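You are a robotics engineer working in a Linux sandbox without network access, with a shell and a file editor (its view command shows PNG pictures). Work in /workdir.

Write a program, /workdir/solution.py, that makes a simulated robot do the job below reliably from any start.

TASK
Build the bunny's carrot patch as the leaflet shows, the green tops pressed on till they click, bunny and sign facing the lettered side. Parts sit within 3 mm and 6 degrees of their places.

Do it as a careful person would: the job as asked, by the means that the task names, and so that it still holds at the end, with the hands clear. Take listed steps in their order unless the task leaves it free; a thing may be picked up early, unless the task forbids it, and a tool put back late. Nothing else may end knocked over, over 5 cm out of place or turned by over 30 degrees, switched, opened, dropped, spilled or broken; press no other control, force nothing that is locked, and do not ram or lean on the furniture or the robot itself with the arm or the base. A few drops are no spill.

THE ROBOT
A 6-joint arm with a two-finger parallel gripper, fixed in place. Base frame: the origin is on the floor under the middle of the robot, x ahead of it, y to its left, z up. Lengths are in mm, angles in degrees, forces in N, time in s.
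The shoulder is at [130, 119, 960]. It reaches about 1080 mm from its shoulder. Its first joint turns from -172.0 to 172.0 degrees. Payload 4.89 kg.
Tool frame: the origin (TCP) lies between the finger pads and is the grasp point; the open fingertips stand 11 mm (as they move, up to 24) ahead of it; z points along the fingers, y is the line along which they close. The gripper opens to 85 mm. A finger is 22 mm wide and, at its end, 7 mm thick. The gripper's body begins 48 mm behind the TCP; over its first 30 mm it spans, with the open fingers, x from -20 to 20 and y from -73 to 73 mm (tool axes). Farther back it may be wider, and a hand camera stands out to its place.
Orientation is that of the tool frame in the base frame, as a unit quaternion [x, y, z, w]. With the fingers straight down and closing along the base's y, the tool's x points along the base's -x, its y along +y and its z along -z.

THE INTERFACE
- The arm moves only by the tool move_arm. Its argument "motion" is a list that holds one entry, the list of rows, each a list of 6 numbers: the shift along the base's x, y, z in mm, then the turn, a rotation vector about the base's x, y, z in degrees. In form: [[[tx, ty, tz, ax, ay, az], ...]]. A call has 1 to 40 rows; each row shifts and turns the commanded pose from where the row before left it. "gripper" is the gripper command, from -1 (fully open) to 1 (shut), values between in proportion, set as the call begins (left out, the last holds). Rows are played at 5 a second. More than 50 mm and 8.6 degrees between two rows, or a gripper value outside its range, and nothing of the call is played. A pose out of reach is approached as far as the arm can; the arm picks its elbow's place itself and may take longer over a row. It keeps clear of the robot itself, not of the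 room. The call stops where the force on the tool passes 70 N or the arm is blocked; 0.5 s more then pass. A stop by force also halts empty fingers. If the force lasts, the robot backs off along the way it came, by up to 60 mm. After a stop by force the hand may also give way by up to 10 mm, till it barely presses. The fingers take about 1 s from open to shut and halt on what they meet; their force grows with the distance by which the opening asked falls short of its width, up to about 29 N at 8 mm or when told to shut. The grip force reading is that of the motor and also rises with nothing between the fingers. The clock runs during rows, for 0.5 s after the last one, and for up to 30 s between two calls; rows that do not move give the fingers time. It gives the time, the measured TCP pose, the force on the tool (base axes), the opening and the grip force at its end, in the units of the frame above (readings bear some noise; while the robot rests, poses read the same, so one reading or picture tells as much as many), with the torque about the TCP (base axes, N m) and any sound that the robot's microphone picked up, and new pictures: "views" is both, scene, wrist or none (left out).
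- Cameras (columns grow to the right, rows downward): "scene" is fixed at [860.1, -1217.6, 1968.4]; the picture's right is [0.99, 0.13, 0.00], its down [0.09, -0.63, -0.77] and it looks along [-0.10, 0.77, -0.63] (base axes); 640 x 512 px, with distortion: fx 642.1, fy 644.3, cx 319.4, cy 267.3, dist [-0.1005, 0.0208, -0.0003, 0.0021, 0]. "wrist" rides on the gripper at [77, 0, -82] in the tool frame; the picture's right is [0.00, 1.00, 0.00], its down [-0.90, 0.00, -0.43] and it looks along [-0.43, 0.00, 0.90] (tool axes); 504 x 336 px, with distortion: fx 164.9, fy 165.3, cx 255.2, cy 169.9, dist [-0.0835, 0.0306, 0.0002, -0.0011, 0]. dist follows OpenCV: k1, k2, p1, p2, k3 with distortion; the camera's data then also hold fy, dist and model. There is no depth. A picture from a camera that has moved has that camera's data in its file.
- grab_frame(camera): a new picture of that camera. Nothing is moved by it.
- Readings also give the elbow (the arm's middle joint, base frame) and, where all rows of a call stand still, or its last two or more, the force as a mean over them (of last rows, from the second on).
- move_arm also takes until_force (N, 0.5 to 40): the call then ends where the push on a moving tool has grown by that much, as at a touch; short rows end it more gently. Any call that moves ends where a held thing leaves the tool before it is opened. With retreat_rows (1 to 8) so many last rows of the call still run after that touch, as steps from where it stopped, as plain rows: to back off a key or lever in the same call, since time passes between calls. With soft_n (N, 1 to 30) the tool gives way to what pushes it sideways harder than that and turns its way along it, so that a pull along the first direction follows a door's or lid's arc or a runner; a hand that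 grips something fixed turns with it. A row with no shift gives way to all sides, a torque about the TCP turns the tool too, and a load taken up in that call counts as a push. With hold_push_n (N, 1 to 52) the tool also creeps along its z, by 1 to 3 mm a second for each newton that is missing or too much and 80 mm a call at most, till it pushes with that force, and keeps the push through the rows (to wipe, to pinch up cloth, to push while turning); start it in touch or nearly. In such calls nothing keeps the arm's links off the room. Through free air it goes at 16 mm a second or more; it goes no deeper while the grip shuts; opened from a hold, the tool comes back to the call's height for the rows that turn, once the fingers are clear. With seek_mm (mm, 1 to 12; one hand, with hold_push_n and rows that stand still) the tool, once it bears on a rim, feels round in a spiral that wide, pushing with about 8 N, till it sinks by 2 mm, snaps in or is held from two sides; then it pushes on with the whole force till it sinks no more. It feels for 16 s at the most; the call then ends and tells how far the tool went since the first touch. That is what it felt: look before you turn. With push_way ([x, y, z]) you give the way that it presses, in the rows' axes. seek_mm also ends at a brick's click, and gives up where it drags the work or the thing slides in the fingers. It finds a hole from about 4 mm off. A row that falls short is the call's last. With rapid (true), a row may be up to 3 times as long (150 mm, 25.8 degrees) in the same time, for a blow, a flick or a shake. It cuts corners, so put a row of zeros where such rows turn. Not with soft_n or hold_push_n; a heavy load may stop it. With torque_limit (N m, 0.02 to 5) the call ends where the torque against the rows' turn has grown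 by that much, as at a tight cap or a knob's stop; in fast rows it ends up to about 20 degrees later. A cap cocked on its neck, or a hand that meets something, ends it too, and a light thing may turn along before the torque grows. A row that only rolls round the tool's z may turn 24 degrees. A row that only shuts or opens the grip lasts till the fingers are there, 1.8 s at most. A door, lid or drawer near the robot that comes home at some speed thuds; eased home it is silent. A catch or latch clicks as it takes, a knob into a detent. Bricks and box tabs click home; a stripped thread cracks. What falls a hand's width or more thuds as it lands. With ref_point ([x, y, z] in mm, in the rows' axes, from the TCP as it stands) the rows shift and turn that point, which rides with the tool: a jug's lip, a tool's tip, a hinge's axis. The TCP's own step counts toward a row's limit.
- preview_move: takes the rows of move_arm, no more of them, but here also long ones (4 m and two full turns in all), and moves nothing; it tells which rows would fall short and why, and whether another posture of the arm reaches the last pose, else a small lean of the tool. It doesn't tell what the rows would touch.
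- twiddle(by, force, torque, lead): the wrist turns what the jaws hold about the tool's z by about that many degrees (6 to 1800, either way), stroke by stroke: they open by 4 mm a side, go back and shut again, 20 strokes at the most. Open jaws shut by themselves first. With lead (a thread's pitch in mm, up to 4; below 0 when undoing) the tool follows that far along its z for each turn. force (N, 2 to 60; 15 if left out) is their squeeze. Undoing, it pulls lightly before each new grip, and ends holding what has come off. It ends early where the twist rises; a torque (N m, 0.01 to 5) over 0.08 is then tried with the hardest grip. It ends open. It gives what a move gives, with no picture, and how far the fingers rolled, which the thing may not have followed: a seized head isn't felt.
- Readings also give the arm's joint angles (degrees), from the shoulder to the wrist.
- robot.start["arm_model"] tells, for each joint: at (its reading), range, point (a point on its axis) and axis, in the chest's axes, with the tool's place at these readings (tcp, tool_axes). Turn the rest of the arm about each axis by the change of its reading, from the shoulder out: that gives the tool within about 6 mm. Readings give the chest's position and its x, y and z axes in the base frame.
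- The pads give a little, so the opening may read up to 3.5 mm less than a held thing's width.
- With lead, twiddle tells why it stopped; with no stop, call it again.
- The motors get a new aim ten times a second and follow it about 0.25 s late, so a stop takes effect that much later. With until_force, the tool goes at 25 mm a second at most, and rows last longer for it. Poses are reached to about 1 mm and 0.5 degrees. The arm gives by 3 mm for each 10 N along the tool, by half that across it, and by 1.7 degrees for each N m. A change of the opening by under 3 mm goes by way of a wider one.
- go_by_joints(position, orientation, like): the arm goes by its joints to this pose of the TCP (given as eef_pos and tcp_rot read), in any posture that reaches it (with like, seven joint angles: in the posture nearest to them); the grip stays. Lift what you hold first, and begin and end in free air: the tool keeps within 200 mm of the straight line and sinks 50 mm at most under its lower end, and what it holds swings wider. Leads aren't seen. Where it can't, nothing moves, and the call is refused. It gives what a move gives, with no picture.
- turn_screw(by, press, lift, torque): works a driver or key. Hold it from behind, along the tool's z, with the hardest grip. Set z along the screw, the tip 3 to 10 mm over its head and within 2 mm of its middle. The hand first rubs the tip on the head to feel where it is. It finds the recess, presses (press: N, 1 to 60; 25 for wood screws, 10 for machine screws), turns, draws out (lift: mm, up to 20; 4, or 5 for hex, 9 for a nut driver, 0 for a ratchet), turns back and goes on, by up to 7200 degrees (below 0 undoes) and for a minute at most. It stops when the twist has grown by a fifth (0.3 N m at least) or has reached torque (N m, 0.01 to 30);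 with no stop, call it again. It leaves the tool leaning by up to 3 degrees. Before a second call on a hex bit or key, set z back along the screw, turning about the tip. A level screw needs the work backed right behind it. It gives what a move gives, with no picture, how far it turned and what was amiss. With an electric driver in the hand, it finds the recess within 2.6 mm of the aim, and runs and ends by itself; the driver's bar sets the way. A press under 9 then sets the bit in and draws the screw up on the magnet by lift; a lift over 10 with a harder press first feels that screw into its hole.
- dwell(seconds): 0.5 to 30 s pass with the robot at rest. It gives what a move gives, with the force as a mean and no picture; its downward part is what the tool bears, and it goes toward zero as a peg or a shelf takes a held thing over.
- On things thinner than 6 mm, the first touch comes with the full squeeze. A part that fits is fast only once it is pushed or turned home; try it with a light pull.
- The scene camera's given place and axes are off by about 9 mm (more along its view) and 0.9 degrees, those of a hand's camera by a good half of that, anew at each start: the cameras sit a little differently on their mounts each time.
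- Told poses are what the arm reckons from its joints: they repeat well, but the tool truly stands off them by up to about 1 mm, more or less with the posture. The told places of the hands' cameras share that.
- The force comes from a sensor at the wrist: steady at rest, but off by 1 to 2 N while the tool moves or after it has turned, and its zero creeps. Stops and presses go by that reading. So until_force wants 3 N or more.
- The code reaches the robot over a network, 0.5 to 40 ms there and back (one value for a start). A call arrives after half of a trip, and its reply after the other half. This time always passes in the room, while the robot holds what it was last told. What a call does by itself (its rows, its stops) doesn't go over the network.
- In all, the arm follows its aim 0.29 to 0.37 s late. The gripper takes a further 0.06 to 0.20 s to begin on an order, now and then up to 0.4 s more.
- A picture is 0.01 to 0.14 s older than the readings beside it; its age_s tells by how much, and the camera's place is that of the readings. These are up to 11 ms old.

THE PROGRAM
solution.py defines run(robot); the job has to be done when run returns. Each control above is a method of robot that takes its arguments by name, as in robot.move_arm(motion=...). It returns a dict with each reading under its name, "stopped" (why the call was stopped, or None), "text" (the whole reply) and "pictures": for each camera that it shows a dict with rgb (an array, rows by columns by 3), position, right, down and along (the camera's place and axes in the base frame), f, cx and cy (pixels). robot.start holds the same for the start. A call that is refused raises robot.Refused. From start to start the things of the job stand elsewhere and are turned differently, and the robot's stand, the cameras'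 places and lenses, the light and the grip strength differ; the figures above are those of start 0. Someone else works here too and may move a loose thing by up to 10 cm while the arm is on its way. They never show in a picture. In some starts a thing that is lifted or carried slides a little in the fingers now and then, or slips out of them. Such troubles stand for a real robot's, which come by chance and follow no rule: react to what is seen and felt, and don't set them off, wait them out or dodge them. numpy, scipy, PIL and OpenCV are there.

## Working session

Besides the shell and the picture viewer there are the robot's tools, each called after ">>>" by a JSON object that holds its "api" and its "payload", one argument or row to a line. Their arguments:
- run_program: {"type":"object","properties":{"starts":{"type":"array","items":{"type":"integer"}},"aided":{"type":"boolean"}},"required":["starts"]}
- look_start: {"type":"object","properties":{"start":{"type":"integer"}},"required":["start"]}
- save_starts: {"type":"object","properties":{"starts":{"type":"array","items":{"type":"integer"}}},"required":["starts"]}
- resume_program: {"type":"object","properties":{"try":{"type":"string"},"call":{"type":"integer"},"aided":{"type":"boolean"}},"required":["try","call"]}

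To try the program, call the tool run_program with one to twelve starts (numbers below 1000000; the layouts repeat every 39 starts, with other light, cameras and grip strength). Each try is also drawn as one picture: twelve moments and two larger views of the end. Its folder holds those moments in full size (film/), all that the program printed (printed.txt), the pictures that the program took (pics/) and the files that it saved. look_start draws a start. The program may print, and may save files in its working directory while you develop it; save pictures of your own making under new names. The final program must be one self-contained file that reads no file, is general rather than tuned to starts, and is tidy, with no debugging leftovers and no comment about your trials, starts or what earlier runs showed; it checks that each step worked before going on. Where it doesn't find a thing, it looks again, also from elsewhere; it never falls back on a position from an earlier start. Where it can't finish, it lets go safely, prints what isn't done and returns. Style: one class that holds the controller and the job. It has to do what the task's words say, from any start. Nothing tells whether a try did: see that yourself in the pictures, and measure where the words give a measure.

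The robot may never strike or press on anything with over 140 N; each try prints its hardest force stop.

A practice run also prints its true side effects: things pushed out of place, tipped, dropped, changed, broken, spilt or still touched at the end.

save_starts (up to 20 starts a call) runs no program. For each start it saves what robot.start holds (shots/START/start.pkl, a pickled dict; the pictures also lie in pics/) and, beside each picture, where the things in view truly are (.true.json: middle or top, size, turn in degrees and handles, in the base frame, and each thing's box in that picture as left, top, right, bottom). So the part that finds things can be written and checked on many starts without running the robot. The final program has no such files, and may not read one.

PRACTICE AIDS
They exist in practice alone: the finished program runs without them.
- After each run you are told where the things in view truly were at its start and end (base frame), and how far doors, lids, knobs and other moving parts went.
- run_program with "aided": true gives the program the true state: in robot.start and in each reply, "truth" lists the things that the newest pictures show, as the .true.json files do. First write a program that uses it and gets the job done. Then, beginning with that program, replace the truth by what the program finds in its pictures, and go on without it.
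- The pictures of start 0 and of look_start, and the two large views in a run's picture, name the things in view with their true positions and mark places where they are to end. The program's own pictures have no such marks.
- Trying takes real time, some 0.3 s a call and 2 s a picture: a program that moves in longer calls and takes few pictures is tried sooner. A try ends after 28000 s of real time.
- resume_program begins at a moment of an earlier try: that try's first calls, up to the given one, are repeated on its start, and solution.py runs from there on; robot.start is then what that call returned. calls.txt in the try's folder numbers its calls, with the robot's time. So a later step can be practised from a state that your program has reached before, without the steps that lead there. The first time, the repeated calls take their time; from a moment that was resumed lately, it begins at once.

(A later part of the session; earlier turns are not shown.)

```bash
cd /workdir && cat src/40_arm.py src/50_survey.py
```

```text
    # ------------------------------------------------------------------ the arm

    @staticmethod
    def joints_for(tool):
        """Turn, shoulder, elbow, pitch, side lean and roll for a tool pose, and the reach to spare."""
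        axis = tool[:3, 2]
        wrist = tool[:3, 3] - HAND * axis - SHOULDER
        turn = np.arctan2(wrist[1], wrist[0]) - np.arcsin(OFFSET / max(np.hypot(*wrist[:2]), OFFSET))
        out, left = np.array([np.cos(turn), np.sin(turn), 0]), np.array([-np.sin(turn), np.cos(turn), 0])
        back = np.cross(left, axis)
        back /= np.linalg.norm(back)
        u, v = (wrist + WRIST * back) @ out, wrist[2] + WRIST * back[2]
        span = np.hypot(u, v)
        elbow = np.arccos(np.clip((span ** 2 - UPPER_ARM ** 2 - FOREARM ** 2) / (2 * UPPER_ARM * FOREARM), -1, 1))
        shoulder = np.arctan2(v, u) + np.arctan2(FOREARM * np.sin(elbow), UPPER_ARM + FOREARM * np.cos(elbow))
        roll = np.arctan2(np.cross(back, tool[:3, 0]) @ axis, back @ tool[:3, 0])
        angles = turn, shoulder, elbow, np.arctan2(axis @ out, -axis[2]), np.arcsin(axis @ left), roll
        return np.degrees(angles), UPPER_ARM + FOREARM - span

    @staticmethod
    def arm_at(joints):
        """The tool pose at these joints, and points along the forearm and wrist."""
        turn, shoulder, elbow, pitch, side, roll = np.radians(joints)
        out, left = np.array([np.cos(turn), np.sin(turn), 0]), np.array([-np.sin(turn), np.cos(turn), 0])
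        up = np.array([0, 0, 1.0])
        knee = SHOULDER + UPPER_ARM * (np.cos(shoulder) * out + np.sin(shoulder) * up)
        end = knee + FOREARM * (np.cos(shoulder - elbow) * out + np.sin(shoulder - elbow) * up)
        axis = np.cos(side) * (np.sin(pitch) * out - np.cos(pitch) * up) + np.sin(side) * left
        back = -np.cos(pitch) * out - np.sin(pitch) * up
        wrist = end + OFFSET * left - WRIST * back
        across = np.cos(roll) * back + np.sin(roll) * np.cross(axis, back)
        tool = np.eye(4)
        tool[:3] = np.c_[across, np.cross(axis, across), axis, wrist + HAND * axis]
        links = [end + part * (knee - end) for part in (0.1, 0.2, 0.3)]
        links += [end + part * left for part in (-25, 15, 55, 95, OFFSET)]
        links += [wrist + part * back for part in (0, 50, 125)] + [wrist + part * axis for part in (-25, 40, 75)]
        return tool, np.array(links)

    def reachable(self, tool):
        """Whether the arm takes this pose with its joints in range and clear of its own stand."""
        (turn, _, elbow, pitch, side, roll), room = self.joints_for(tool)
        near = min(np.linalg.norm((self.apply(tool, (0, 0, -back)) - SHOULDER)[:2]) for back in (0, HAND))
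        return room >= SPARE_REACH and near > LEAST_RADIUS and pitch > -55 and \
            bool(np.all(np.abs([turn, elbow, side, roll]) < (98, 150, 65, 168)))

    def hand_spheres(self, width):
        """Spheres (x, y, z, radius) in the tool frame that cover the hand and its camera."""
        y, tip = width / 2, self.finger_tip(width)
        shut = np.radians(47 * (1 - width / 85) - 7)
        spheres = [(80, 0, -98, 32), (50, 0, -115, 30), (0, 0, -68, 24), (0, 0, -100, 50), (0, 0, -130, 50)]
        pad = ((y, tip), (y + 7.5, tip), (y + 11, tip - 6), (y + 14, tip - 13), (y + 14, tip - 22),
               (y + 15, tip - 32), (y, tip - 12), (y, tip - 25))
        outer = np.linspace((y + 25.5, tip - 51), (30.6 + 31.7 * np.cos(shut), 31.7 * np.sin(shut) - 83.5), 6)
        inner = np.linspace((y + 7.5, tip - 44), (13, -77.5), 5)
        for side in (-1, 1):
            spheres += [(x, side * u, z, 0) for u, z in pad for x in (-11, -5.5, 0, 5.5, 11)]
            spheres += [(x, side * u, z, 8) for u, z in outer for x in ((-7.5, 7.5) if z > -48 else (-12, 0, 12))]
            spheres += [(x, side * u, z, 7) for u, z in inner for x in (-14, 0, 14)]
        return np.array(spheres, float)

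    def clearance(self, tools, width, load=None, things=None):
        """The least gap between the arm, with its load (kind, pose in the hand), and the table and things."""
        spheres = self.hand_spheres(width)
        points, radii = [], []
        for tool in tools:
            links = self.arm_at(self.joints_for(tool)[0])[1]
            points += [self.apply(tool, spheres[:, :3]), links]
            radii += [spheres[:, 3], LINK_RADII]
        points, radii = np.vstack(points), np.concatenate(radii)
        gap = np.min(points[:, 2] - radii) - self.table
        if load is not None:
            edges = self.shapes[load[0]].edges
            body = np.vstack([self.apply(tool @ load[1], edges[::len(edges) // 120 + 1, :3]) for tool in tools])
            points, radii = np.vstack([points, body]), np.r_[radii, np.zeros(len(body))]
        return min(gap, self.gaps(points, radii, self.others() if things is None else things).min())

    def others(self, *skipped):
        """The known things that are neither in the hand nor among the skipped ones."""
        return [thing for thing in self.things if thing.in_hand is None and thing not in skipped]

    def gaps(self, points, radii, things):
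        """For each sphere, the gap to the nearest of the things; below 0 where it is inside."""
        gaps = np.full(len(points), 200.0)
        for thing in things:
            for block in self.shapes[thing.kind].blocks:
                gaps = np.minimum(gaps, self.block_gaps(points, thing.pose, block) - radii)
        return gaps

    @staticmethod
    def block_gaps(points, pose, block):
        def distance(a, b):
            return np.hypot(np.maximum(a, 0), np.maximum(b, 0)) + np.minimum(np.maximum(a, b), 0)

        frame, half, corner = pose @ block[0], *block[1:]
        x, y, z = (np.abs((points - frame[:3, 3]) @ frame[:3, :3]) - half).T
        return distance(distance(x, y) - corner, z)

    def within_reach(self, tool):
        """The pose, drawn in towards the base as far as the arm's length asks."""
        tool = tool.copy()
        inward = np.r_[SHOULDER[:2] - tool[:2, 3], 0]
        for _ in range(4):
            lack = SPARE_REACH + 0.5 - self.joints_for(tool)[1]
            if lack > 0:
                tool[:3, 3] += 1.1 * lack * inward / np.linalg.norm(inward)
        return tool

    def drawn_back(self, tool):
        return self.within_reach(tool @ self.pose(z=-DRAW_BACK))

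    def column(self, tool, load=None, draw_back=0.0):
        """Poses from this one up, till hand and load are above all the parts; the hand first draws back so far."""
        points = self.hand_spheres(40)
        lowest = np.min(self.apply(tool, points[:, :3])[:, 2] - points[:, 3])
        if load is not None:
            lowest = min(lowest, self.apply(tool @ load[1], self.shapes[load[0]].edges[:, :3])[:, 2].min())
        rise = max(self.table + ABOVE_PARTS - lowest, 0.0)
        poses = []
        for way in (0, 6, 12, 20, 30, DRAW_BACK, 56, 72, 90, 110, 135):
            back = min(way, draw_back)
            poses.append(self.pose(z=way - back) @ tool @ self.pose(z=-back))
            if poses[-1][2, 3] >= tool[2, 3] + rise:
                break
        poses[-1] = self.pose(z=tool[2, 3] + rise - poses[-1][2, 3]) @ poses[-1]
        return [self.within_reach(pose) for pose in poses]

    def sweep(self, stops):
        """Tool poses one row apart along which the joints run evenly from stop to stop."""
        poses = []
        for start, goal in zip(stops, stops[1:]):
            first, last = self.joints_for(start)[0], self.joints_for(goal)[0]
            fine = [self.arm_at(first + part * (last - first))[0] for part in np.linspace(0, 1, 9)]
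            steps = np.array([self.row(a, b) for a, b in zip(fine, fine[1:])])
            size = np.maximum(np.linalg.norm(steps[:, :3], axis=1) / ROW_SHIFT,
                              np.linalg.norm(steps[:, 3:], axis=1) / ROW_TURN)
            count = int(np.ceil(1.05 * 8 * size.max() + 1e-6))
            poses += [self.arm_at(first + k / count * (last - first))[0] for k in range(1, count)] + [goal]
        return poses

    def route(self, start, goal, width, load=None):
        """A free way between two poses above the parts; a higher and nearer one if need be."""
        wanted = min(25.0, self.clearance([start, goal], width, load) - 1.0)
        best, best_gap = None, 2.0
        detours = [()] + [((rise, draw),) for rise, draw in ((30, 0), (40, 60), (90, 60), (120, 140), (200, 220))]
        for detour in detours:
            stops = [start]
            for rise, draw in detour:
                for tool in (start, goal):
                    inward = SHOULDER[:2] - tool[:2, 3]
                    radius = np.linalg.norm(inward)
                    shift = inward / radius * np.clip(radius - 380, 0, draw)
                    stops.append(self.within_reach(self.pose(*shift, rise) @ tool))
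            poses = self.sweep(stops + [goal])
            gap = self.clearance(poses, width, load)
            if gap >= wanted:
                return poses
            if gap > best_gap:
                best, best_gap = poses, gap
        return best

    # ------------------------------------------------------------------ moving

    def tool(self):
        tool = np.eye(4)
        tool[:3, :3] = Rotation.from_quat(self.reply['tcp_rot']).as_matrix()
        tool[:3, 3] = self.reply['eef_pos']
        return tool

    def load(self):
        return None if self.held is None else (self.held.kind, self.held.in_hand)

    @staticmethod
    def row(start, goal):
        turn = Rotation.from_matrix(goal[:3, :3] @ start[:3, :3].T).as_rotvec(degrees=True)
        return np.r_[goal[:3, 3] - start[:3, 3], turn]

    def play(self, rows, **options):
        """Plays the rows and keeps the commanded pose, which the tool meets within the arm's dead band."""
        try:
            self.reply = self.robot.move_arm(motion=[[[float(v) for v in row] for row in rows]], **options)
        except self.robot.Refused as refusal:
            raise Trouble(f'a move was refused: {refusal}') from refusal
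        self.clicked |= any(word in str(self.reply.get('heard')) for word in ('snap', 'click'))
        tool, command = self.tool(), self.command.copy()
        for row in rows:
            command[:3, :3] = self.twist(turn=row[3:])[:3, :3] @ command[:3, :3]
            command[:3, 3] += row[:3]
        if self.reply['stopped']:
            command[2, 3] = tool[2, 3]
        lag = self.untwist(np.linalg.inv(tool) @ command)
        lag = np.clip(lag, -DEAD_BAND, DEAD_BAND) * np.all(np.abs(lag) < 4 * DEAD_BAND)
        self.command = tool @ self.twist(lag[:3], lag[3:])
        if self.held is not None and self.reply['width'] < 0.4 * self.held.grasp.width:
            thing, self.held = self.held, None
            thing.pose, thing.in_hand = tool @ thing.in_hand, None
            raise Missing(thing)
        return self.reply['stopped']

    def follow(self, poses, step=ROW_SHIFT, **options):
        """Moves through the poses. Gives the reason if the arm stopped on the way."""
        poses = list(poses)
        while poses:
            rows, last = [], self.command
            while poses and len(rows) < 39:
                row = self.row(last, poses[0])
                count = int(np.ceil(max(1, np.linalg.norm(row[:3]) / step, np.linalg.norm(row[3:]) / ROW_TURN)))
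                taken = min(count, 39 - len(rows))
                rows += [row / count] * taken
                if taken == count:
                    last = poses.pop(0)
            if self.play(rows + [np.zeros(6)], **options):
                return self.reply['stopped']
        return None

    def way_to(self, goal):
        """Poses that lead up from here and above the parts to a pose that is above them too."""
        way_up = self.column(self.command, self.load())
        poses = self.route(way_up[-1], goal, self.reply['width'], self.load())
        return None if poses is None else way_up[1:-1:2] + way_up[-1:] + poses

    def go(self, poses, step=ROW_SHIFT, slack=6.0):
        """Moves through the poses; it is trouble if the arm does not come within the slack of the last."""
        for way in (poses, poses[-1:]):
            if self.follow(way, step):
                raise Trouble('the arm stopped on its way: ' + str(self.reply['stopped']))
            miss = np.linalg.norm(self.row(self.tool(), poses[-1]))
            if miss <= slack:
                return
            if miss > 25:
                break
        raise Trouble('the arm fell short of its aim')

    def travel(self, goal):
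        poses = self.way_to(goal)
        if poses is None:
            raise Trouble('there is no free way for the arm')
        self.go(poses)

    def set_width(self, width):
        self.play([np.zeros(6)], gripper=float(np.clip(1 - 2 * width / 85, -1, 1)))

    def look(self):
        return self.make_view(self.robot.grab_frame(camera='wrist'))

    # ------------------------------------------------------------------ the survey

    def new_thing(self, kind, pose=np.eye(4), holder=None, depth=0.0):
        thing = Record(kind=kind, pose=pose.copy(), holder=holder, depth=depth, in_hand=None, noted=None, grasp=None,
                       seats=[], lost=False, front_known=SYMMETRY.get(kind) != 360)
        self.things.append(thing)
        return thing

    def forget(self, thing):
        self.things = [other for other in self.things if other is not thing and other.holder is not thing]

    def bearing(self, point):
        return float(np.degrees(np.arctan2(point[1] - SHOULDER[1], point[0] - SHOULDER[0])))

    def view_from_above(self, bearing, radius):
        axis = self.pose(SHOULDER[0], 0, self.table + 360, bearing)
        self.travel(axis @ self.twist((radius, 0, 0), (0, -12, 0)) @ DOWN)
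        return self.look()

    def viewpoint(self, target, heading, slope, distance):
        """A tool pose above the parts whose camera sees the target along a heading, sloped from upright."""
        tool = self.pose(*target, heading) @ self.twist(turn=(0, 15 - slope, 0)) @ DOWN
        sight = np.array([-np.sin(np.radians(15)), 0, np.cos(np.radians(15))])
        tool = tool @ self.pose(*(-distance * sight - self.mount[:3, 3]))
        return self.column(self.within_reach(tool), self.load())[-1]

    def view_of(self, target, headings, slope=15.0, distance=270.0):
        """A picture of the target along the first heading that the arm can take, if any."""
        for heading, farther in itertools.product(headings, (0, 50, 110)):
            tool = self.viewpoint(target, heading, slope, distance + farther)
            if self.reachable(tool) and self.clearance([tool], self.reply['width'], self.load()) > 22:
                poses = self.way_to(tool)
                if poses is not None:
                    self.go(poses, slack=np.inf)
                    return self.look()
        return None

    def fit(self, views, thing, spread, pivot=np.eye(4)):
        """Coarse search and least squares on the thing's edges, round its estimate."""
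        self.align(views, thing, spread, pivot, 600)
        return self.refine(views, thing, spread, pivot)

    def nearest(self, views, thing, count):
        """The views that show the thing largest."""
        points = self.apply(thing.pose, self.shapes[thing.kind].probes[0][2])
        sizes = [self.in_sight(view, points, [thing] + self.riders(thing)).mean() /
                 np.linalg.norm(self.eye(view)[:3, 3] - points[0]) for view in views]
        return [views[k] for k in np.argsort(sizes)[::-1][:count]]

    def locate(self, views, thing, centre, radius, yaws, screens=()):
        """Finds a thing that stands on the table: by its colours first, then by its edges."""
        before, best, best_merit = thing.pose, None, 0.0
        reach = self.shapes[thing.kind].high[0]
        spread = (4, 4, 0, 0, 0, 0 if thing.kind == 'carrot' else float(np.clip(250 / reach, 2, 14)))
        found = self.candidates(views, thing, centre, radius, yaws, screens)
        if found and self.riders(thing) and np.ptp(yaws) > 180:
            found += [(found[0][0], pose) for pose in self.turns(found[0][1], 90)[1:]]
        for score, pose in found:
            self.shift(thing, pose)
            if score < 0.3 or self.overlaps(thing):
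                continue
            near = self.nearest(views, thing, 3)
            support = self.fit(near, thing, spread).support
            riding = [self.backing(near, rider) for rider in self.riders(thing)]
            merit = score + support + (3 * np.mean(riding) if riding else 0)
            if support > 0.35 and merit > best_merit:
                best, best_merit = thing.pose, merit
        self.shift(thing, before if best is None else best)
        return best is not None

    def backing(self, views, thing):
        """How well the pictures bear out a part at its estimate, by edges and by colour."""
        before, masks = thing.pose, [self.open_area(view, ()) for view in views]
        support = self.refine(views, thing, (0.5, 0.5, 0.3, 0.3, 0.1, 0.3)).support
        self.shift(thing, before)
        return support + 0.5 * self.colour_score(views, masks, self.shapes[thing.kind].probes, before[None])[0]

    def overlaps(self, thing):
        """Whether the thing's foot would lie inside another thing. For a holder, the parts do not count."""
        others = [other for other in self.others(thing) if thing.kind in SYMMETRY or other.kind not in SYMMETRY]
        return self.gaps(self.apply(thing.pose, [(0, 0, 10)]), 0, others)[0] < 3

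    def find_bed_and_leaflet(self):
        """Looks over the table from high up, from more places till both show."""
        tool = self.tool()
        self.follow([self.pose(z=max(0.0, self.table + 330 - tool[2, 3])) @ tool])
        bearings = (35, 0, -35) if self.bearing(tool[:3, 3]) > 0 else (-35, 0, 35)
        for extra, radius in ((bearings, 470), ((15, -18, -55), 530), ((-80, 65), 470)):
            self.overview += [self.view_from_above(bearing, radius) for bearing in extra]
            self.learn_green(self.overview)
            self.things = []
            for kind, yaws in (('bed', range(0, 180, 12)), ('leaflet', range(-168, 0, 6))):
                screens, thing = list(self.things), self.new_thing(kind)
                found = self.candidates(self.overview, thing, (450, 0), 750, yaws, screens)
                if not found or found[0][0] < 0.55:
                    break
                thing.pose = found[0][1]
            else:
                self.bed, self.leaflet = self.things
                return
        raise Trouble('the bed or the leaflet is not to be seen')

    def calibrate(self):
        """Finds the hand camera's true mount, and the bed, from views all round the bed."""
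        bed, views, poses = self.bed, [], []
        middle = self.apply(bed.pose, (0, 0, BED_TOP))
        for turn, slope in ((-140, 15), (-70, 35), (0, 45), (0, 0), (70, 35), (140, 15)):
            headings = self.bearing(middle) + turn * np.array([1, 0.8, 0.6])
            views.append(self.view_of(middle, headings, slope, 250))
        views = [view for view in views if view is not None]
        if len(views) < 3:
            raise Trouble('the bed can not be seen from enough sides')
        self.solve_mount(views)
        self.overview += views

    def solve_mount(self, views):
        bed, corners = self.bed, self.box(-100, 100, -66, 66, 0, POST_TOP)
        for reach in (16, 5):
            start, seen = bed.pose, []
            for view in views:
                bed.pose = start
                self.align([view], bed, (reach, reach, reach, 0, 0, reach / 4), tries=3000)
                support = self.fit([view], bed, (3, 3, 3, 1, 1, 1)).support
                seen.append((view, support, self.apply(np.linalg.inv(self.eye(view)) @ bed.pose, corners)))
            off = self.untwist(np.linalg.inv(self.told_mount) @ self.mount)

            def misses(x):
                mount, pose = self.mount @ self.twist(x[:3], x[3:6]), start @ self.pose(*x[6:])
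                gaps = [support ** 2 * (self.apply(view.tool @ mount, points) - self.apply(pose, corners))
                        for view, support, points in seen]
                return np.r_[np.ravel(gaps), (off + x[:6]) / MOUNT_SPREAD, (pose[2, 3] - TABLE) / 4]

            x = least_squares(misses, np.zeros(10), loss='soft_l1', f_scale=0.7).x
            self.mount, bed.pose = self.mount @ self.twist(x[:3], x[3:6]), start @ self.pose(*x[6:])
            if self.hole_darkness(views, bed.pose @ self.pose(yaw=180)) > self.hole_darkness(views, bed.pose):
                bed.pose = bed.pose @ self.pose(yaw=180)
        for _ in range(3):
            fit = self.refine(views, bed, (2, 2, 2, 0, 0, 1), mount_spread=MOUNT_SPREAD, reaches=(2, 1.5, 1.2, 1.2))
        if fit.support < 0.5:
            raise Trouble('the pictures of the bed do not agree')
        self.table = bed.pose[2, 3]
        self.leaflet.pose[2, 3] = self.table

    def hole_darkness(self, views, pose):
        """How much darker the bed's holes are than their mirror places; the three round ones are in front."""
        holes = np.array([(x + u, y + v, BED_TOP) for x, y in CARROT_HOLES + (BUNNY_HOLE,)
                          for u, v in ((0, 0), (6, 0), (-6, 0), (0, 6), (0, -6))])
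        return -np.mean([self.sample(view.log, self.project(view, self.apply(pose, holes))) for view in views])

    def find_holders(self):
        """Finds the two holders with the parts in them, and places the leaflet more exactly."""
        self.fit(self.nearest(self.overview, self.leaflet, 4), self.leaflet, (16, 16, 0, 0, 0, 3))
        self.rack, self.tray = self.new_thing('rack'), self.new_thing('tray')
        for y, kind in RACK_SLOTS:
            self.new_thing(kind, self.pose(0, y, HOLDER_FLOOR), self.rack, RACK_TOP - HOLDER_FLOOR)
        for x, y in TRAY_PEGS:
            self.new_thing('top', self.pose(x, y, TRAY_TOP), self.tray, PEG_LENGTH)
        self.new_thing('sign', self.pose(*TRAY_SIGN, HOLDER_FLOOR), self.tray, TRAY_TOP - HOLDER_FLOOR)
        for holder in (self.tray, self.rack):
            for bearing in (None, -55, 55, -20, 20):
                if bearing is not None:
                    self.overview.append(self.view_from_above(bearing, 560))
                if self.locate(self.overview, holder, (450, 0), 750, range(0, 360, 12)):
                    break
            else:
                raise Trouble('a parts holder is not to be seen')

    def find_loose_parts(self):
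        """Finds the carrots and the bunny, which stand or lie anywhere round the bed and the holders."""
        missing, middle = ['carrot'] * 3 + ['bunny'], self.tray.pose[:3, 3]
        bearing = self.bearing(middle)
        rounds = ((((-90, 120), 0), ((130, 90), 30), ((130, -130), -30), ((-70, -170), 0)),
                  (((0, 0), 90), ((0, 0), -90), ((220, 0), 0), ((0, 300), 0)), (((0, 520), 0), ((0, -300), 40)))
        for places in rounds:
            for (x, y), turn in places:
                target = self.apply(self.pose(*middle, bearing), (x, y, 40))
                view = self.view_of(target, bearing + np.array([turn, 0, -40, 40]), 15, 300)
                self.overview += [view] if view is not None else []
            for kind in list(missing):
                screens, thing = list(self.things), self.new_thing(kind)
                yaws = (0,) if kind == 'carrot' else range(0, 180, 20)
                if self.locate(self.overview, thing, self.bed.pose[:3, 3], 800, yaws, screens):
                    missing.remove(kind)
                else:
                    self.forget(thing)
            if not missing:
                return
        for kind in missing:
            thing = self.new_thing(kind, self.tray.pose)
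            if not self.spot(self.overview, thing, self.fallen_poses(self.overview, thing, middle, 500)):
                self.search(thing)
```

```bash
cd /workdir && cat src/70_track.py src/75_lost.py
```

```text
    # ------------------------------------------------------------------ keeping track of things

    def base_of(self, thing):
        return thing if thing.holder is None else self.base_of(thing.holder)

    def middle(self, thing):
        """The frame in the middle of a thing, in its own axes."""
        return self.pose(z=self.shapes[thing.kind].high[2] / 2)

    def points_of(self, thing, pose=None):
        """Points along a thing's edges, at its estimate or at another pose."""
        return self.apply(thing.pose if pose is None else pose, self.shapes[thing.kind].edges[:, :3])

    def level_frame(self, thing):
        """The frame in the middle of a thing that has the axes of the base."""
        frame = self.middle(thing)
        frame[:3, :3] = thing.pose[:3, :3].T
        return frame

    def apart(self, thing, first, second):
        """How far the thing's edges move, at the most, between two poses."""
        return np.linalg.norm(self.points_of(thing, first) - self.points_of(thing, second), axis=1).max()

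    def refit(self, views, thing, near, wide, pivot=np.eye(4)):
        """Fits a thing close to its estimate, or farther off if the pictures clearly speak for that."""
        def restore(pose, in_hand):
            self.shift(thing, pose)
            thing.in_hand = in_hand

        before = thing.pose, thing.in_hand
        stayed = self.refine(views, thing, near, pivot, reaches=(1.5, 1.5, 1.2, 1.2))
        close = thing.pose, thing.in_hand
        restore(*before)
        self.align(views, thing, wide, pivot)
        moved = self.refine(views, thing, np.maximum(near, 0.4 * np.array(wide)), pivot, reaches=(2, 1.5, 1.2, 1.2))
        if moved.support > stayed.support + 0.05:
            return moved
        restore(*close)
        return stayed

    def confirm(self, views, thing, near, wide, pivot=np.eye(4)):
        """Fits the thing round its estimate; it is missing if the pictures don't bear that out."""
        before = thing.pose
        fit = self.refit(views, thing, near, wide, pivot)
        if fit.amount < 20 or fit.support < (0.45 if 'fence' in thing.kind and len(views) > 1 else 0.35):
            self.shift(thing, before)
            if fit.amount >= 20 and thing not in self.excused:
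                raise Missing(thing)

    def track(self, views, thing):
        """Brings the estimates of a thing, and of what it stands in, up to date."""
        base = self.base_of(thing)
        reach = np.linalg.norm(np.ptp(self.points_of(base), axis=0)[:2]) / 2
        turn = 0.0 if base.kind == 'carrot' and self.tilt_of(base.pose) < 10 else 45 / reach
        self.confirm(views, base, (0.8, 0.8, 0.3, 0, 0, turn), (5, 5, 0, 0, 0, 4 * turn), self.level_frame(base))
        if thing is not base:
            turn, lean = {'carrot': 0, 'top': 2}.get(thing.kind, 0.5), 2.5 if thing.kind == 'sign' else 0.3
            self.confirm(views, thing, (0.7, 0.7, 0.2, lean, 0.1, turn), (2.5, 2.5, 0, 2 * lean, 0, 3 * turn))

    def watch(self, view):
        """Checks that the things round the hand still stand where they did."""
        for thing in self.others(self.leaflet, *self.excused):
            if thing.holder is None and np.linalg.norm(thing.pose[:2, 3] - view.tool[:2, 3]) < 280:
                before = thing.pose
                fit = self.refine([view], thing, (2, 2, 0.5, 0, 0, 1), self.level_frame(thing), reaches=(3, 1.5))
                self.shift(thing, before)
                if fit.amount > 40 and fit.support < 0.3:
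                    raise Missing(thing)

    def expect_held(self, view):
        """Takes the held part's edges from its shape. Seen edge-on, only those across the picture tell much."""
        thing = self.held
        edges = thing.noted = self.own_edges(view, thing)
        telling = (np.abs(self.edge_geometry(view, thing, edges)[2][:, 1]) > 0.8) | (not thing.grasp.firm)
        if thing.grasp.firm:
            edges[:, 15] *= np.where(telling, 2.0, 0.1)
        return telling

    def note_held(self, view):
        """Notes where the edges of the part just taken show, so that later pictures can be compared with this one."""
        thing = self.held
        telling = self.expect_held(view)
        if not thing.grasp.firm:
            self.refine([view], thing, (0.5, 0.3, 0.2, 1, 1, 0), self.pad_frame(view.tool))
        points, uv, normal, rate, _ = self.edge_geometry(view, thing, thing.noted)
        miss, strength = self.find_edges(view, uv, normal, thing.noted[:, 12:15], 2.5 if thing.grasp.firm else 1.2)
        seen = telling & (strength > 0.3) & self.in_sight(view, points, [thing])
        shift = np.einsum('nij,nj->ni', np.linalg.pinv(rate), (seen * miss)[:, None] * normal)
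        thing.noted[:, :3] += shift @ self.pose_in(view, thing)[:3, :3]

    def pad_frame(self, tool):
        """The frame, on the held part, about which it slides and turns between the pads."""
        pads = np.linalg.inv(self.held.in_hand) @ self.pose(z=PAD_AHEAD)
        pads[:3, :3] = (tool @ self.held.in_hand)[:3, :3].T @ self.upright(tool)
        return pads

    def evidence(self, view):
        """How much the picture speaks for the held part's estimate: edges that are met, less those that are not."""
        thing = self.held
        edges = self.visible_edges(view, thing)
        if not len(edges):
            return 0.0
        _, uv, normal, _, weight = self.edge_geometry(view, thing, edges)
        miss, strength = self.find_edges(view, uv, normal, edges[:, 12:15], 1.2)
        met = strength * (np.abs(miss) < 0.7)
        return weight @ np.where(edges[:, 16] < 0, 2 * met - 1, met - 0.7) / (2 if thing.grasp.firm else 1)

    def track_held(self, view):
        """Follows the held part as it slides or turns in the fingers, and tells whether it has."""
        def fitted(near, pivot, reaches):
            support = self.refine([view], thing, free * near, pivot, reaches=reaches).support
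            slide = self.untwist(np.linalg.inv(before @ pads) @ thing.in_hand @ pads)
            doubt = 4.4 * abs(slide[0]) + 0.5 * abs(slide[2]) + 1.25 * np.hypot(slide[3], slide[4])
            fits.append(Record(merit=self.evidence(view) - doubt, support=support, in_hand=thing.in_hand,
                               noted=thing.noted))
            thing.in_hand = before
            return max(fits, key=lambda fit: fit.merit)

        thing, before, fits = self.held, self.held.in_hand, []
        free = np.array([1, 0.4, 1, 0.05, 1, 0.05] if thing.grasp.firm else [1, 1, 1, 1, 1, 0.3])
        pads = self.pad_frame(view.tool)
        fitted((0.3, 0.2, 0.4, 1, 1, 1), pads, (1.5, 1.5, 1.2, 1.2))
        self.align([view], thing, free * (1.5, 0.5, 9, 7, 7, 7), pads)
        best = fitted((0.6, 0.2, 3.6, 2.8, 2.8, 2.8), pads, (2, 1.5, 1.2, 1.2))
        if best.support < 0.6:
            for x, z, turn in itertools.product((0, -6, 6), range(0, -36, -7), range(-21, 22, 7)):
                self.nudge(thing, np.array([x, 0, z, 0, turn, 0.0]), pads)
                self.expect_held(view)
                pivot = self.pad_frame(view.tool)
                self.align([view], thing, free * (3.5, 0, 4, 4, 4, 0), pivot, 300)
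                best = fitted((2, 0.3, 3, 3, 3, 1), pivot, (2, 1.2))
        thing.in_hand, thing.noted = best.in_hand, best.noted
        return self.apart(thing, before, thing.in_hand) > 2

    @staticmethod
    def upright(tool):
        """Axes with y along the line on which the fingers close and z as near upright as may be."""
        x = np.cross(tool[:3, 1], (0, 0, 1))
        x /= np.linalg.norm(x)
        return np.c_[x, tool[:3, 1], np.cross(x, tool[:3, 1])]

    def front_shown(self, views, thing):
        """From -1 to 1: whether the pictures show the sign's writing or the bunny's belly on its -y side."""
        votes, amount = 0.0, 0.3
        for view in views:
            sight = self.apply(np.linalg.inv(thing.pose), self.eye(view)[:3, 3]) - (0, 0, 80)
            distance = np.linalg.norm(sight)
            if abs(sight[1]) < 0.3 * distance or distance > 480:
                continue
            y = (np.sign(sight[1]) * self.shapes[thing.kind].high[1],)
            if thing.kind == 'bunny':
                mark, tint = self.grid((-4, 4), y, (42, 48, 54)), np.array([-0.6, 1.0, 2.8])
                ground = np.vstack([self.grid((-6, 6), y, (20, 72)), self.grid((-18, 18), y, (50,))])
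            else:
                mark, tint = self.grid(range(-15, 16, 6), y, (109, 112, 118, 121)), np.array([0.9, -2.0, -2.4])
                ground = self.grid((-26, 26), y, (108, 115, 122))
            mark, ground = self.apply(thing.pose, mark), self.apply(thing.pose, ground)
            if self.in_sight(view, np.vstack([mark, ground]), [thing]).all():
                hues = self.hues(view)
                step = self.sample(hues, self.project(view, mark)).mean(0) - \
                    self.sample(hues, self.project(view, ground)).mean(0)
                weight = abs(sight[1]) / distance * (300 / distance) ** 2
                votes -= np.sign(sight[1]) * weight * np.clip(3 * (step @ tint - 0.5), -1, 1)
                amount += weight
        return votes / amount

    def find_front(self, thing):
        """Looks at the part's faces and, if they tell, turns its estimate so that -y is its front."""
        middle, views = self.apply(thing.pose, (0, 0, 80)), []
        for side, slope in ((1, 45), (-1, 45), (1, 30), (-1, 30)):
            way = side * thing.pose[:3, 1]
            if abs(way[2]) > 0.6:
                heading, slope = self.bearing(middle) + side * slope, 15
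            else:
                heading = np.degrees(np.arctan2(way[1], way[0]))
            view = self.view_of(middle, heading + np.array([0, 25, -25, 45, -45]), slope, 230)
            if view is not None:
                views.append(view)
                self.track([view], thing)
            vote = self.front_shown(views, thing)
            if abs(vote) > 0.5:
                break
        if vote < 0:
            thing.pose = thing.pose @ self.pose(yaw=180)
        thing.front_known = abs(vote) > 0.2

    # ------------------------------------------------------------------ finding what fell or was moved

    def views_round(self, point, turns=(-100, 0, 100), slope=25.0):
        """Pictures of a place from several sides."""
        views = [self.view_of(point, self.bearing(point) + turn * np.array([1, 0.7, 0.4, 0]), slope, 260)
                 for turn in turns]
        return [view for view in views if view is not None]

    @staticmethod
    def map_cells(points):
        return (points[..., 1::-1] + (1400, 200)) / 2

    def relief(self, thing):
        """A map of how high the other things stand on the table."""
        heights = np.zeros((900, 1400), np.float32)
        bodies = [self.apply(other.pose, body.corners) for other in self.others(thing, self.leaflet)
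                  for body in self.shapes[other.kind].solids]
        for corners in sorted(bodies, key=lambda body: body[:, 2].max()):
            outline = cv2.convexHull(self.map_cells(corners).round().astype(np.int32))
            cv2.fillConvexPoly(heights, outline, corners[:, 2].max() - self.table)
        return heights

    def landed(self, thing, poses, heights):
        """The poses, each raised or lowered till the part touches what lies beneath it."""
        edges, poses = self.shapes[thing.kind].edges, poses.copy()
        for part in self.batches(poses):
            points = edges[::len(edges) // 150 + 1, :3] @ part[:, :3, :3].transpose(0, 2, 1) + part[:, None, :3, 3]
            ground = self.table + self.sample(heights, self.map_cells(points), cv2.INTER_NEAREST)
            part[:, 2, 3] += np.max(ground - points[..., 2], 1)
        return poses

    def fallen_poses(self, views, thing, centre, radius, count=6):
        """The likeliest poses, by colour, of a part that stands, lies or leans anywhere within a circle."""
        probes = [probe for probe in self.shapes[thing.kind].probes if probe[0] != 'table']
        screens = [other for other in self.things if other is not thing and other.kind not in HOLDERS]
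        masks, heights = [self.open_area(view, screens) for view in views], self.relief(thing)
        colour, _, local = probes[0]
        offsets = np.arange(-radius, radius + 1, 7.0)
        cells = self.grid(offsets + centre[0], offsets + centre[1], self.table + np.array([8, 32, 58]))
        cells = cells[(self.gaps(cells, 0, [self.leaflet]) > 3) & (np.hypot(*(cells - SHOULDER).T[:2]) < FARTHEST)]
        if not len(cells):
            return []
        seen = self.colour_at(views, masks, colour, cells, 3)
        cells = cells[self.random.choice(len(cells), min(60000, 25 * len(cells)), p=seen ** 3 / np.sum(seen ** 3))]
        stances = np.array(self.stances(thing.kind))
        poses = stances[self.random.integers(1, len(stances), len(cells)) * (self.random.random(len(cells)) > 0.15)]
        tips = self.random.normal(size=cells.shape) * (1, 1, 0) * self.random.choice((0, 0, 12, 30), (len(cells), 1))
        yaws = self.random.uniform(0, 360, (len(cells), 1)) * (0, 0, 1)
        turns = Rotation.from_rotvec(yaws, degrees=True) * Rotation.from_rotvec(tips, degrees=True)
        poses[:, :3, :3] = turns.as_matrix() @ poses[:, :3, :3]
        poses[:, :3, 3] = cells - poses[:, :3, :3] @ local[0]
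        poses = self.landed(thing, poses, heights)
        found = []
        for pose in self.distinct(poses, self.colour_score(views, masks, probes, poses), local, 4 * count, 15):
            for scale in (1.0, 1.0, 0.7, 0.5, 0.3):
                tries = self.scatter(pose, scale * np.array([5, 5, 0, 6, 6, 6]), 150, local[0])
                tries = self.landed(thing, tries, heights)
                scores = self.colour_score(views, masks, probes, tries)
                pose = tries[np.argmax(scores)]
            found.append((scores.max(), pose))
        scores, poses = map(np.array, zip(*found))
        return self.distinct(poses[scores > 0.3], scores[scores > 0.3], local, count, 8)

    @staticmethod
    def distinct(poses, scores, local, count, gap):
        """The best of the poses that differ, at the given points of the part, by so much."""
        points = local @ poses[:, :3, :3].transpose(0, 2, 1) + poses[:, None, :3, 3]
        chosen, scores = [], scores.copy()
        while len(chosen) < count and np.any(scores > 0):
            best = np.argmax(scores)
            chosen.append(poses[best])
            scores[np.linalg.norm(points - points[best], axis=2).max(1) < gap] = 0
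        return chosen

    def leeway(self, thing, shift):
        """The spread of a free fit about the part's middle that moves its edges by about so much."""
        half = self.shapes[thing.kind].high * (1, 1, 0.5)
        levers = np.sqrt(half @ half - half ** 2)
        return np.r_[shift, shift, shift, np.degrees(shift / levers) * (1, 1, thing.kind != 'carrot')]

    def sinking(self, thing):
        """How deep the part's estimate lies in the table or in a holder. One that stands may be in a hole."""
        points, fence = self.points_of(thing), 'fence' in thing.kind
        stands = abs(thing.pose[2, 1]) < 0.25 if fence else thing.pose[2, 2] > 0.95
        gaps = [self.block_gaps(points, holder.pose, self.shapes[holder.kind].blocks[0])
                for holder in (self.bed, self.rack, self.tray) if not stands or fence != (holder is self.rack)]
        return -np.min(gaps + [points[:, 2] - self.table])

    def flattened(self, thing, heights):
        """The pose nearest to the part's estimate in which it rests flat on what is beneath its middle."""
        up = max((stance[2, :3] for stance in self.stances(thing.kind)), key=lambda axis: axis @ thing.pose[2, :3])
        turn = Rotation.align_vectors([(0, 0, 1)], [thing.pose[:3, :3] @ up])[0].as_rotvec(degrees=True)
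        pivot = self.level_frame(thing)
        flat = thing.pose @ pivot @ self.twist(turn=turn) @ np.linalg.inv(pivot)
        under = self.sample(heights, self.map_cells(self.apply(flat, [pivot[:3, 3]])), cv2.INTER_NEAREST)[0]
        return self.pose(z=self.table + under - self.points_of(thing, flat)[:, 2].min()) @ flat

    def best_fit(self, views, thing, poses, shift):
        """Fits the part from each of the poses, freely and resting flat; keeps the best, and gives its merit."""
        def rate(fit, bonus=0.0):
            colour = self.colour_score(near, [masks[id(view)] for view in near], probes, thing.pose[None])[0]
            afloat = thing.pose[2, 3] - self.landed(thing, thing.pose[None], widened)[0, 2, 3] > 4
            likely = (self.sinking(thing) < 4) * (0.7 if afloat else 1.0)
            fits.append(((fit.support + bonus) * colour ** 0.3 * fit.amount / (fit.amount + 10) * likely, thing.pose))
            return fits[-1][0]

        pivot, spread, heights = self.middle(thing), self.leeway(thing, shift), self.relief(thing)
        widened = cv2.dilate(heights, np.ones((3, 3), np.uint8))
        probes = [probe for probe in self.shapes[thing.kind].probes if probe[0] != 'table']
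        screens = [other for other in self.things if other is not thing and other.kind not in HOLDERS]
        masks, fits = {id(view): self.open_area(view, screens) for view in views}, [(0.0, thing.pose)]
        for start in poses:
            thing.pose = start
            near, last = self.nearest(views, thing, 4), 0.0
            for _ in range(5):
                self.align(near, thing, spread, pivot, 1000)
                fit = self.refine(near, thing, spread, pivot)
                if self.sinking(thing) > 1:
                    thing.pose = self.pose(z=self.sinking(thing)) @ thing.pose
                    fit = self.refine(near, thing, (2, 2, 0, 0, 0, 2), self.level_frame(thing))
                if rate(fit) < last + 0.01:
                    break
                last = fits[-1][0]
            for thing.pose in (thing.pose, start):
                thing.pose = self.flattened(thing, heights)
                spin = 0 if thing.kind == 'carrot' and self.tilt_of(thing.pose) < 5 else spread[3:].max()
                rate(self.fit(near, thing, (shift, shift, 0, 0, 0, spin), self.level_frame(thing)), 0.06)
        merit, thing.pose = max(fits, key=lambda entry: entry[0])
        return merit

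    def look_alikes(self, thing):
        """The part's pose, and others that show nearly the same: turned end for end, or off by a picket."""
        middle = self.middle(thing)
        poses = [thing.pose, thing.pose @ middle @ self.twist(turn=(0, 180, 0)) @ np.linalg.inv(middle)]
        if 'fence' in thing.kind:
            poses += [pose @ self.pose(x) for pose in poses for x in (-19, 19)]
        if thing.kind == 'top':
            poses += [pose @ self.pose(yaw=yaw) for pose in poses for yaw in (-24, 24)]
        return poses

    def settle(self, thing):
        """Makes the estimate of a part exact if it is in one of its seats."""
        thing.holder, thing.depth, middle = None, 0.0, self.middle(thing)[:3, 3]
        for seat in thing.seats:
            pose = self.seat_pose(seat, seat.places[0])
            turned = self.turns(pose, 5 if thing.kind in ROUND else 180)
            if seat.holder is not None and self.tilt_of(pose) < 5 and \
                    np.linalg.norm(self.apply(pose, middle) - self.apply(thing.pose, middle)) < 4 and \
                    min(self.apart(thing, other, thing.pose) for other in turned) < 10:
                thing.pose, thing.holder, thing.depth = pose, seat.holder, seat.depth
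                return

    def as_seat(self, thing):
        """The seat in which the thing now stands."""
        frame = np.eye(4) if thing.holder is None else thing.holder.pose
        return self.new_seat(thing.holder, [np.linalg.inv(frame) @ thing.pose], thing.depth)

    def examine(self, views, thing, poses):
        """Looks at the part from close by, adds the pictures to the views, and tells whether it is there."""
        centre = (thing.pose @ self.middle(thing))[:3, 3]
        close = self.views_round(centre, (-140, -50, 50, 140), 20)
        if not close:
            return False
        views += close
        merit = self.best_fit(close, thing, poses, 3)
        if merit < 0.6:
            self.best_fit(close, thing, [thing.pose] + self.fallen_poses(close, thing, centre, 50), 3)
            merit = self.best_fit(close, thing, self.look_alikes(thing), 3)
        if merit >= 0.3:
            self.settle(thing)
        return merit >= 0.3

    def spot(self, views, thing, poses):
        """Tries the poses on the pictures, looks closely at the best, and tells whether the part is there."""
        if self.best_fit(views, thing, poses, 4) < 0.15:
            return False
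        self.best_fit(views, thing, self.look_alikes(thing), 4)
        if not self.examine(views, thing, self.look_alikes(thing)):
            return False
        if thing.holder is None:
            thing.front_known = SYMMETRY[thing.kind] != 360
        return True

    def search(self, thing):
        """Looks for a part round its last place, and then farther and farther off."""
        thing.seats = thing.seats[-2:] + [self.as_seat(thing)]
        last, riders = thing.pose, [(rider, self.as_seat(rider)) for rider in self.riders(thing)]
        centre = np.r_[self.apply(last, self.middle(thing)[:3, 3])[:2], self.table + 30]
        hints = [self.pose(z=rise) @ self.seat_pose(seat, seat.places[0]) for seat in thing.seats
                 for rise in np.arange(0, max(seat.depth - 10, 1), 12)]
        views = self.views_round(centre)
        for radius in (220, 450, 800):
            if self.spot(views, thing, hints + self.fallen_poses(views, thing, centre, radius)):
                for rider, seat in riders:
                    rider.pose = self.seat_pose(seat, seat.places[0])
                return
            thing.pose = last
            for turn in range(0, 360, 60) if radius < 800 else ():
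                place = self.apply(self.pose(*centre, turn), (0.9 * radius, 0, 0))
                if 330 < np.linalg.norm(place[:2] - SHOULDER[:2]) < FARTHEST and abs(self.bearing(place)) < 95:
                    views += self.views_round(place, (0,), 15)
        raise Trouble(f'the {thing.kind} is not to be found')

    def find_again(self, thing):
        """Finds a thing that is not where it was, or where it was only roughly known to be."""
        before = thing.pose
        if thing.kind in HOLDERS:
            views = self.views_round(before[:3, 3], (-120, -40, 40, 120))
            screens = [other for other in self.things if self.base_of(other) is not thing]
            if not self.locate(views, thing, before[:3, 3], 140, self.yaw_of(before) + np.arange(-84, 85, 12), screens):
                raise Trouble(f'the {thing.kind} is not to be found')
        else:
            self.search(thing)
        thing.lost = False
        if self.apart(thing, before, thing.pose) < 3 and thing.kind in HOLDERS + ('carrot',):
            self.excused.append(thing)
```

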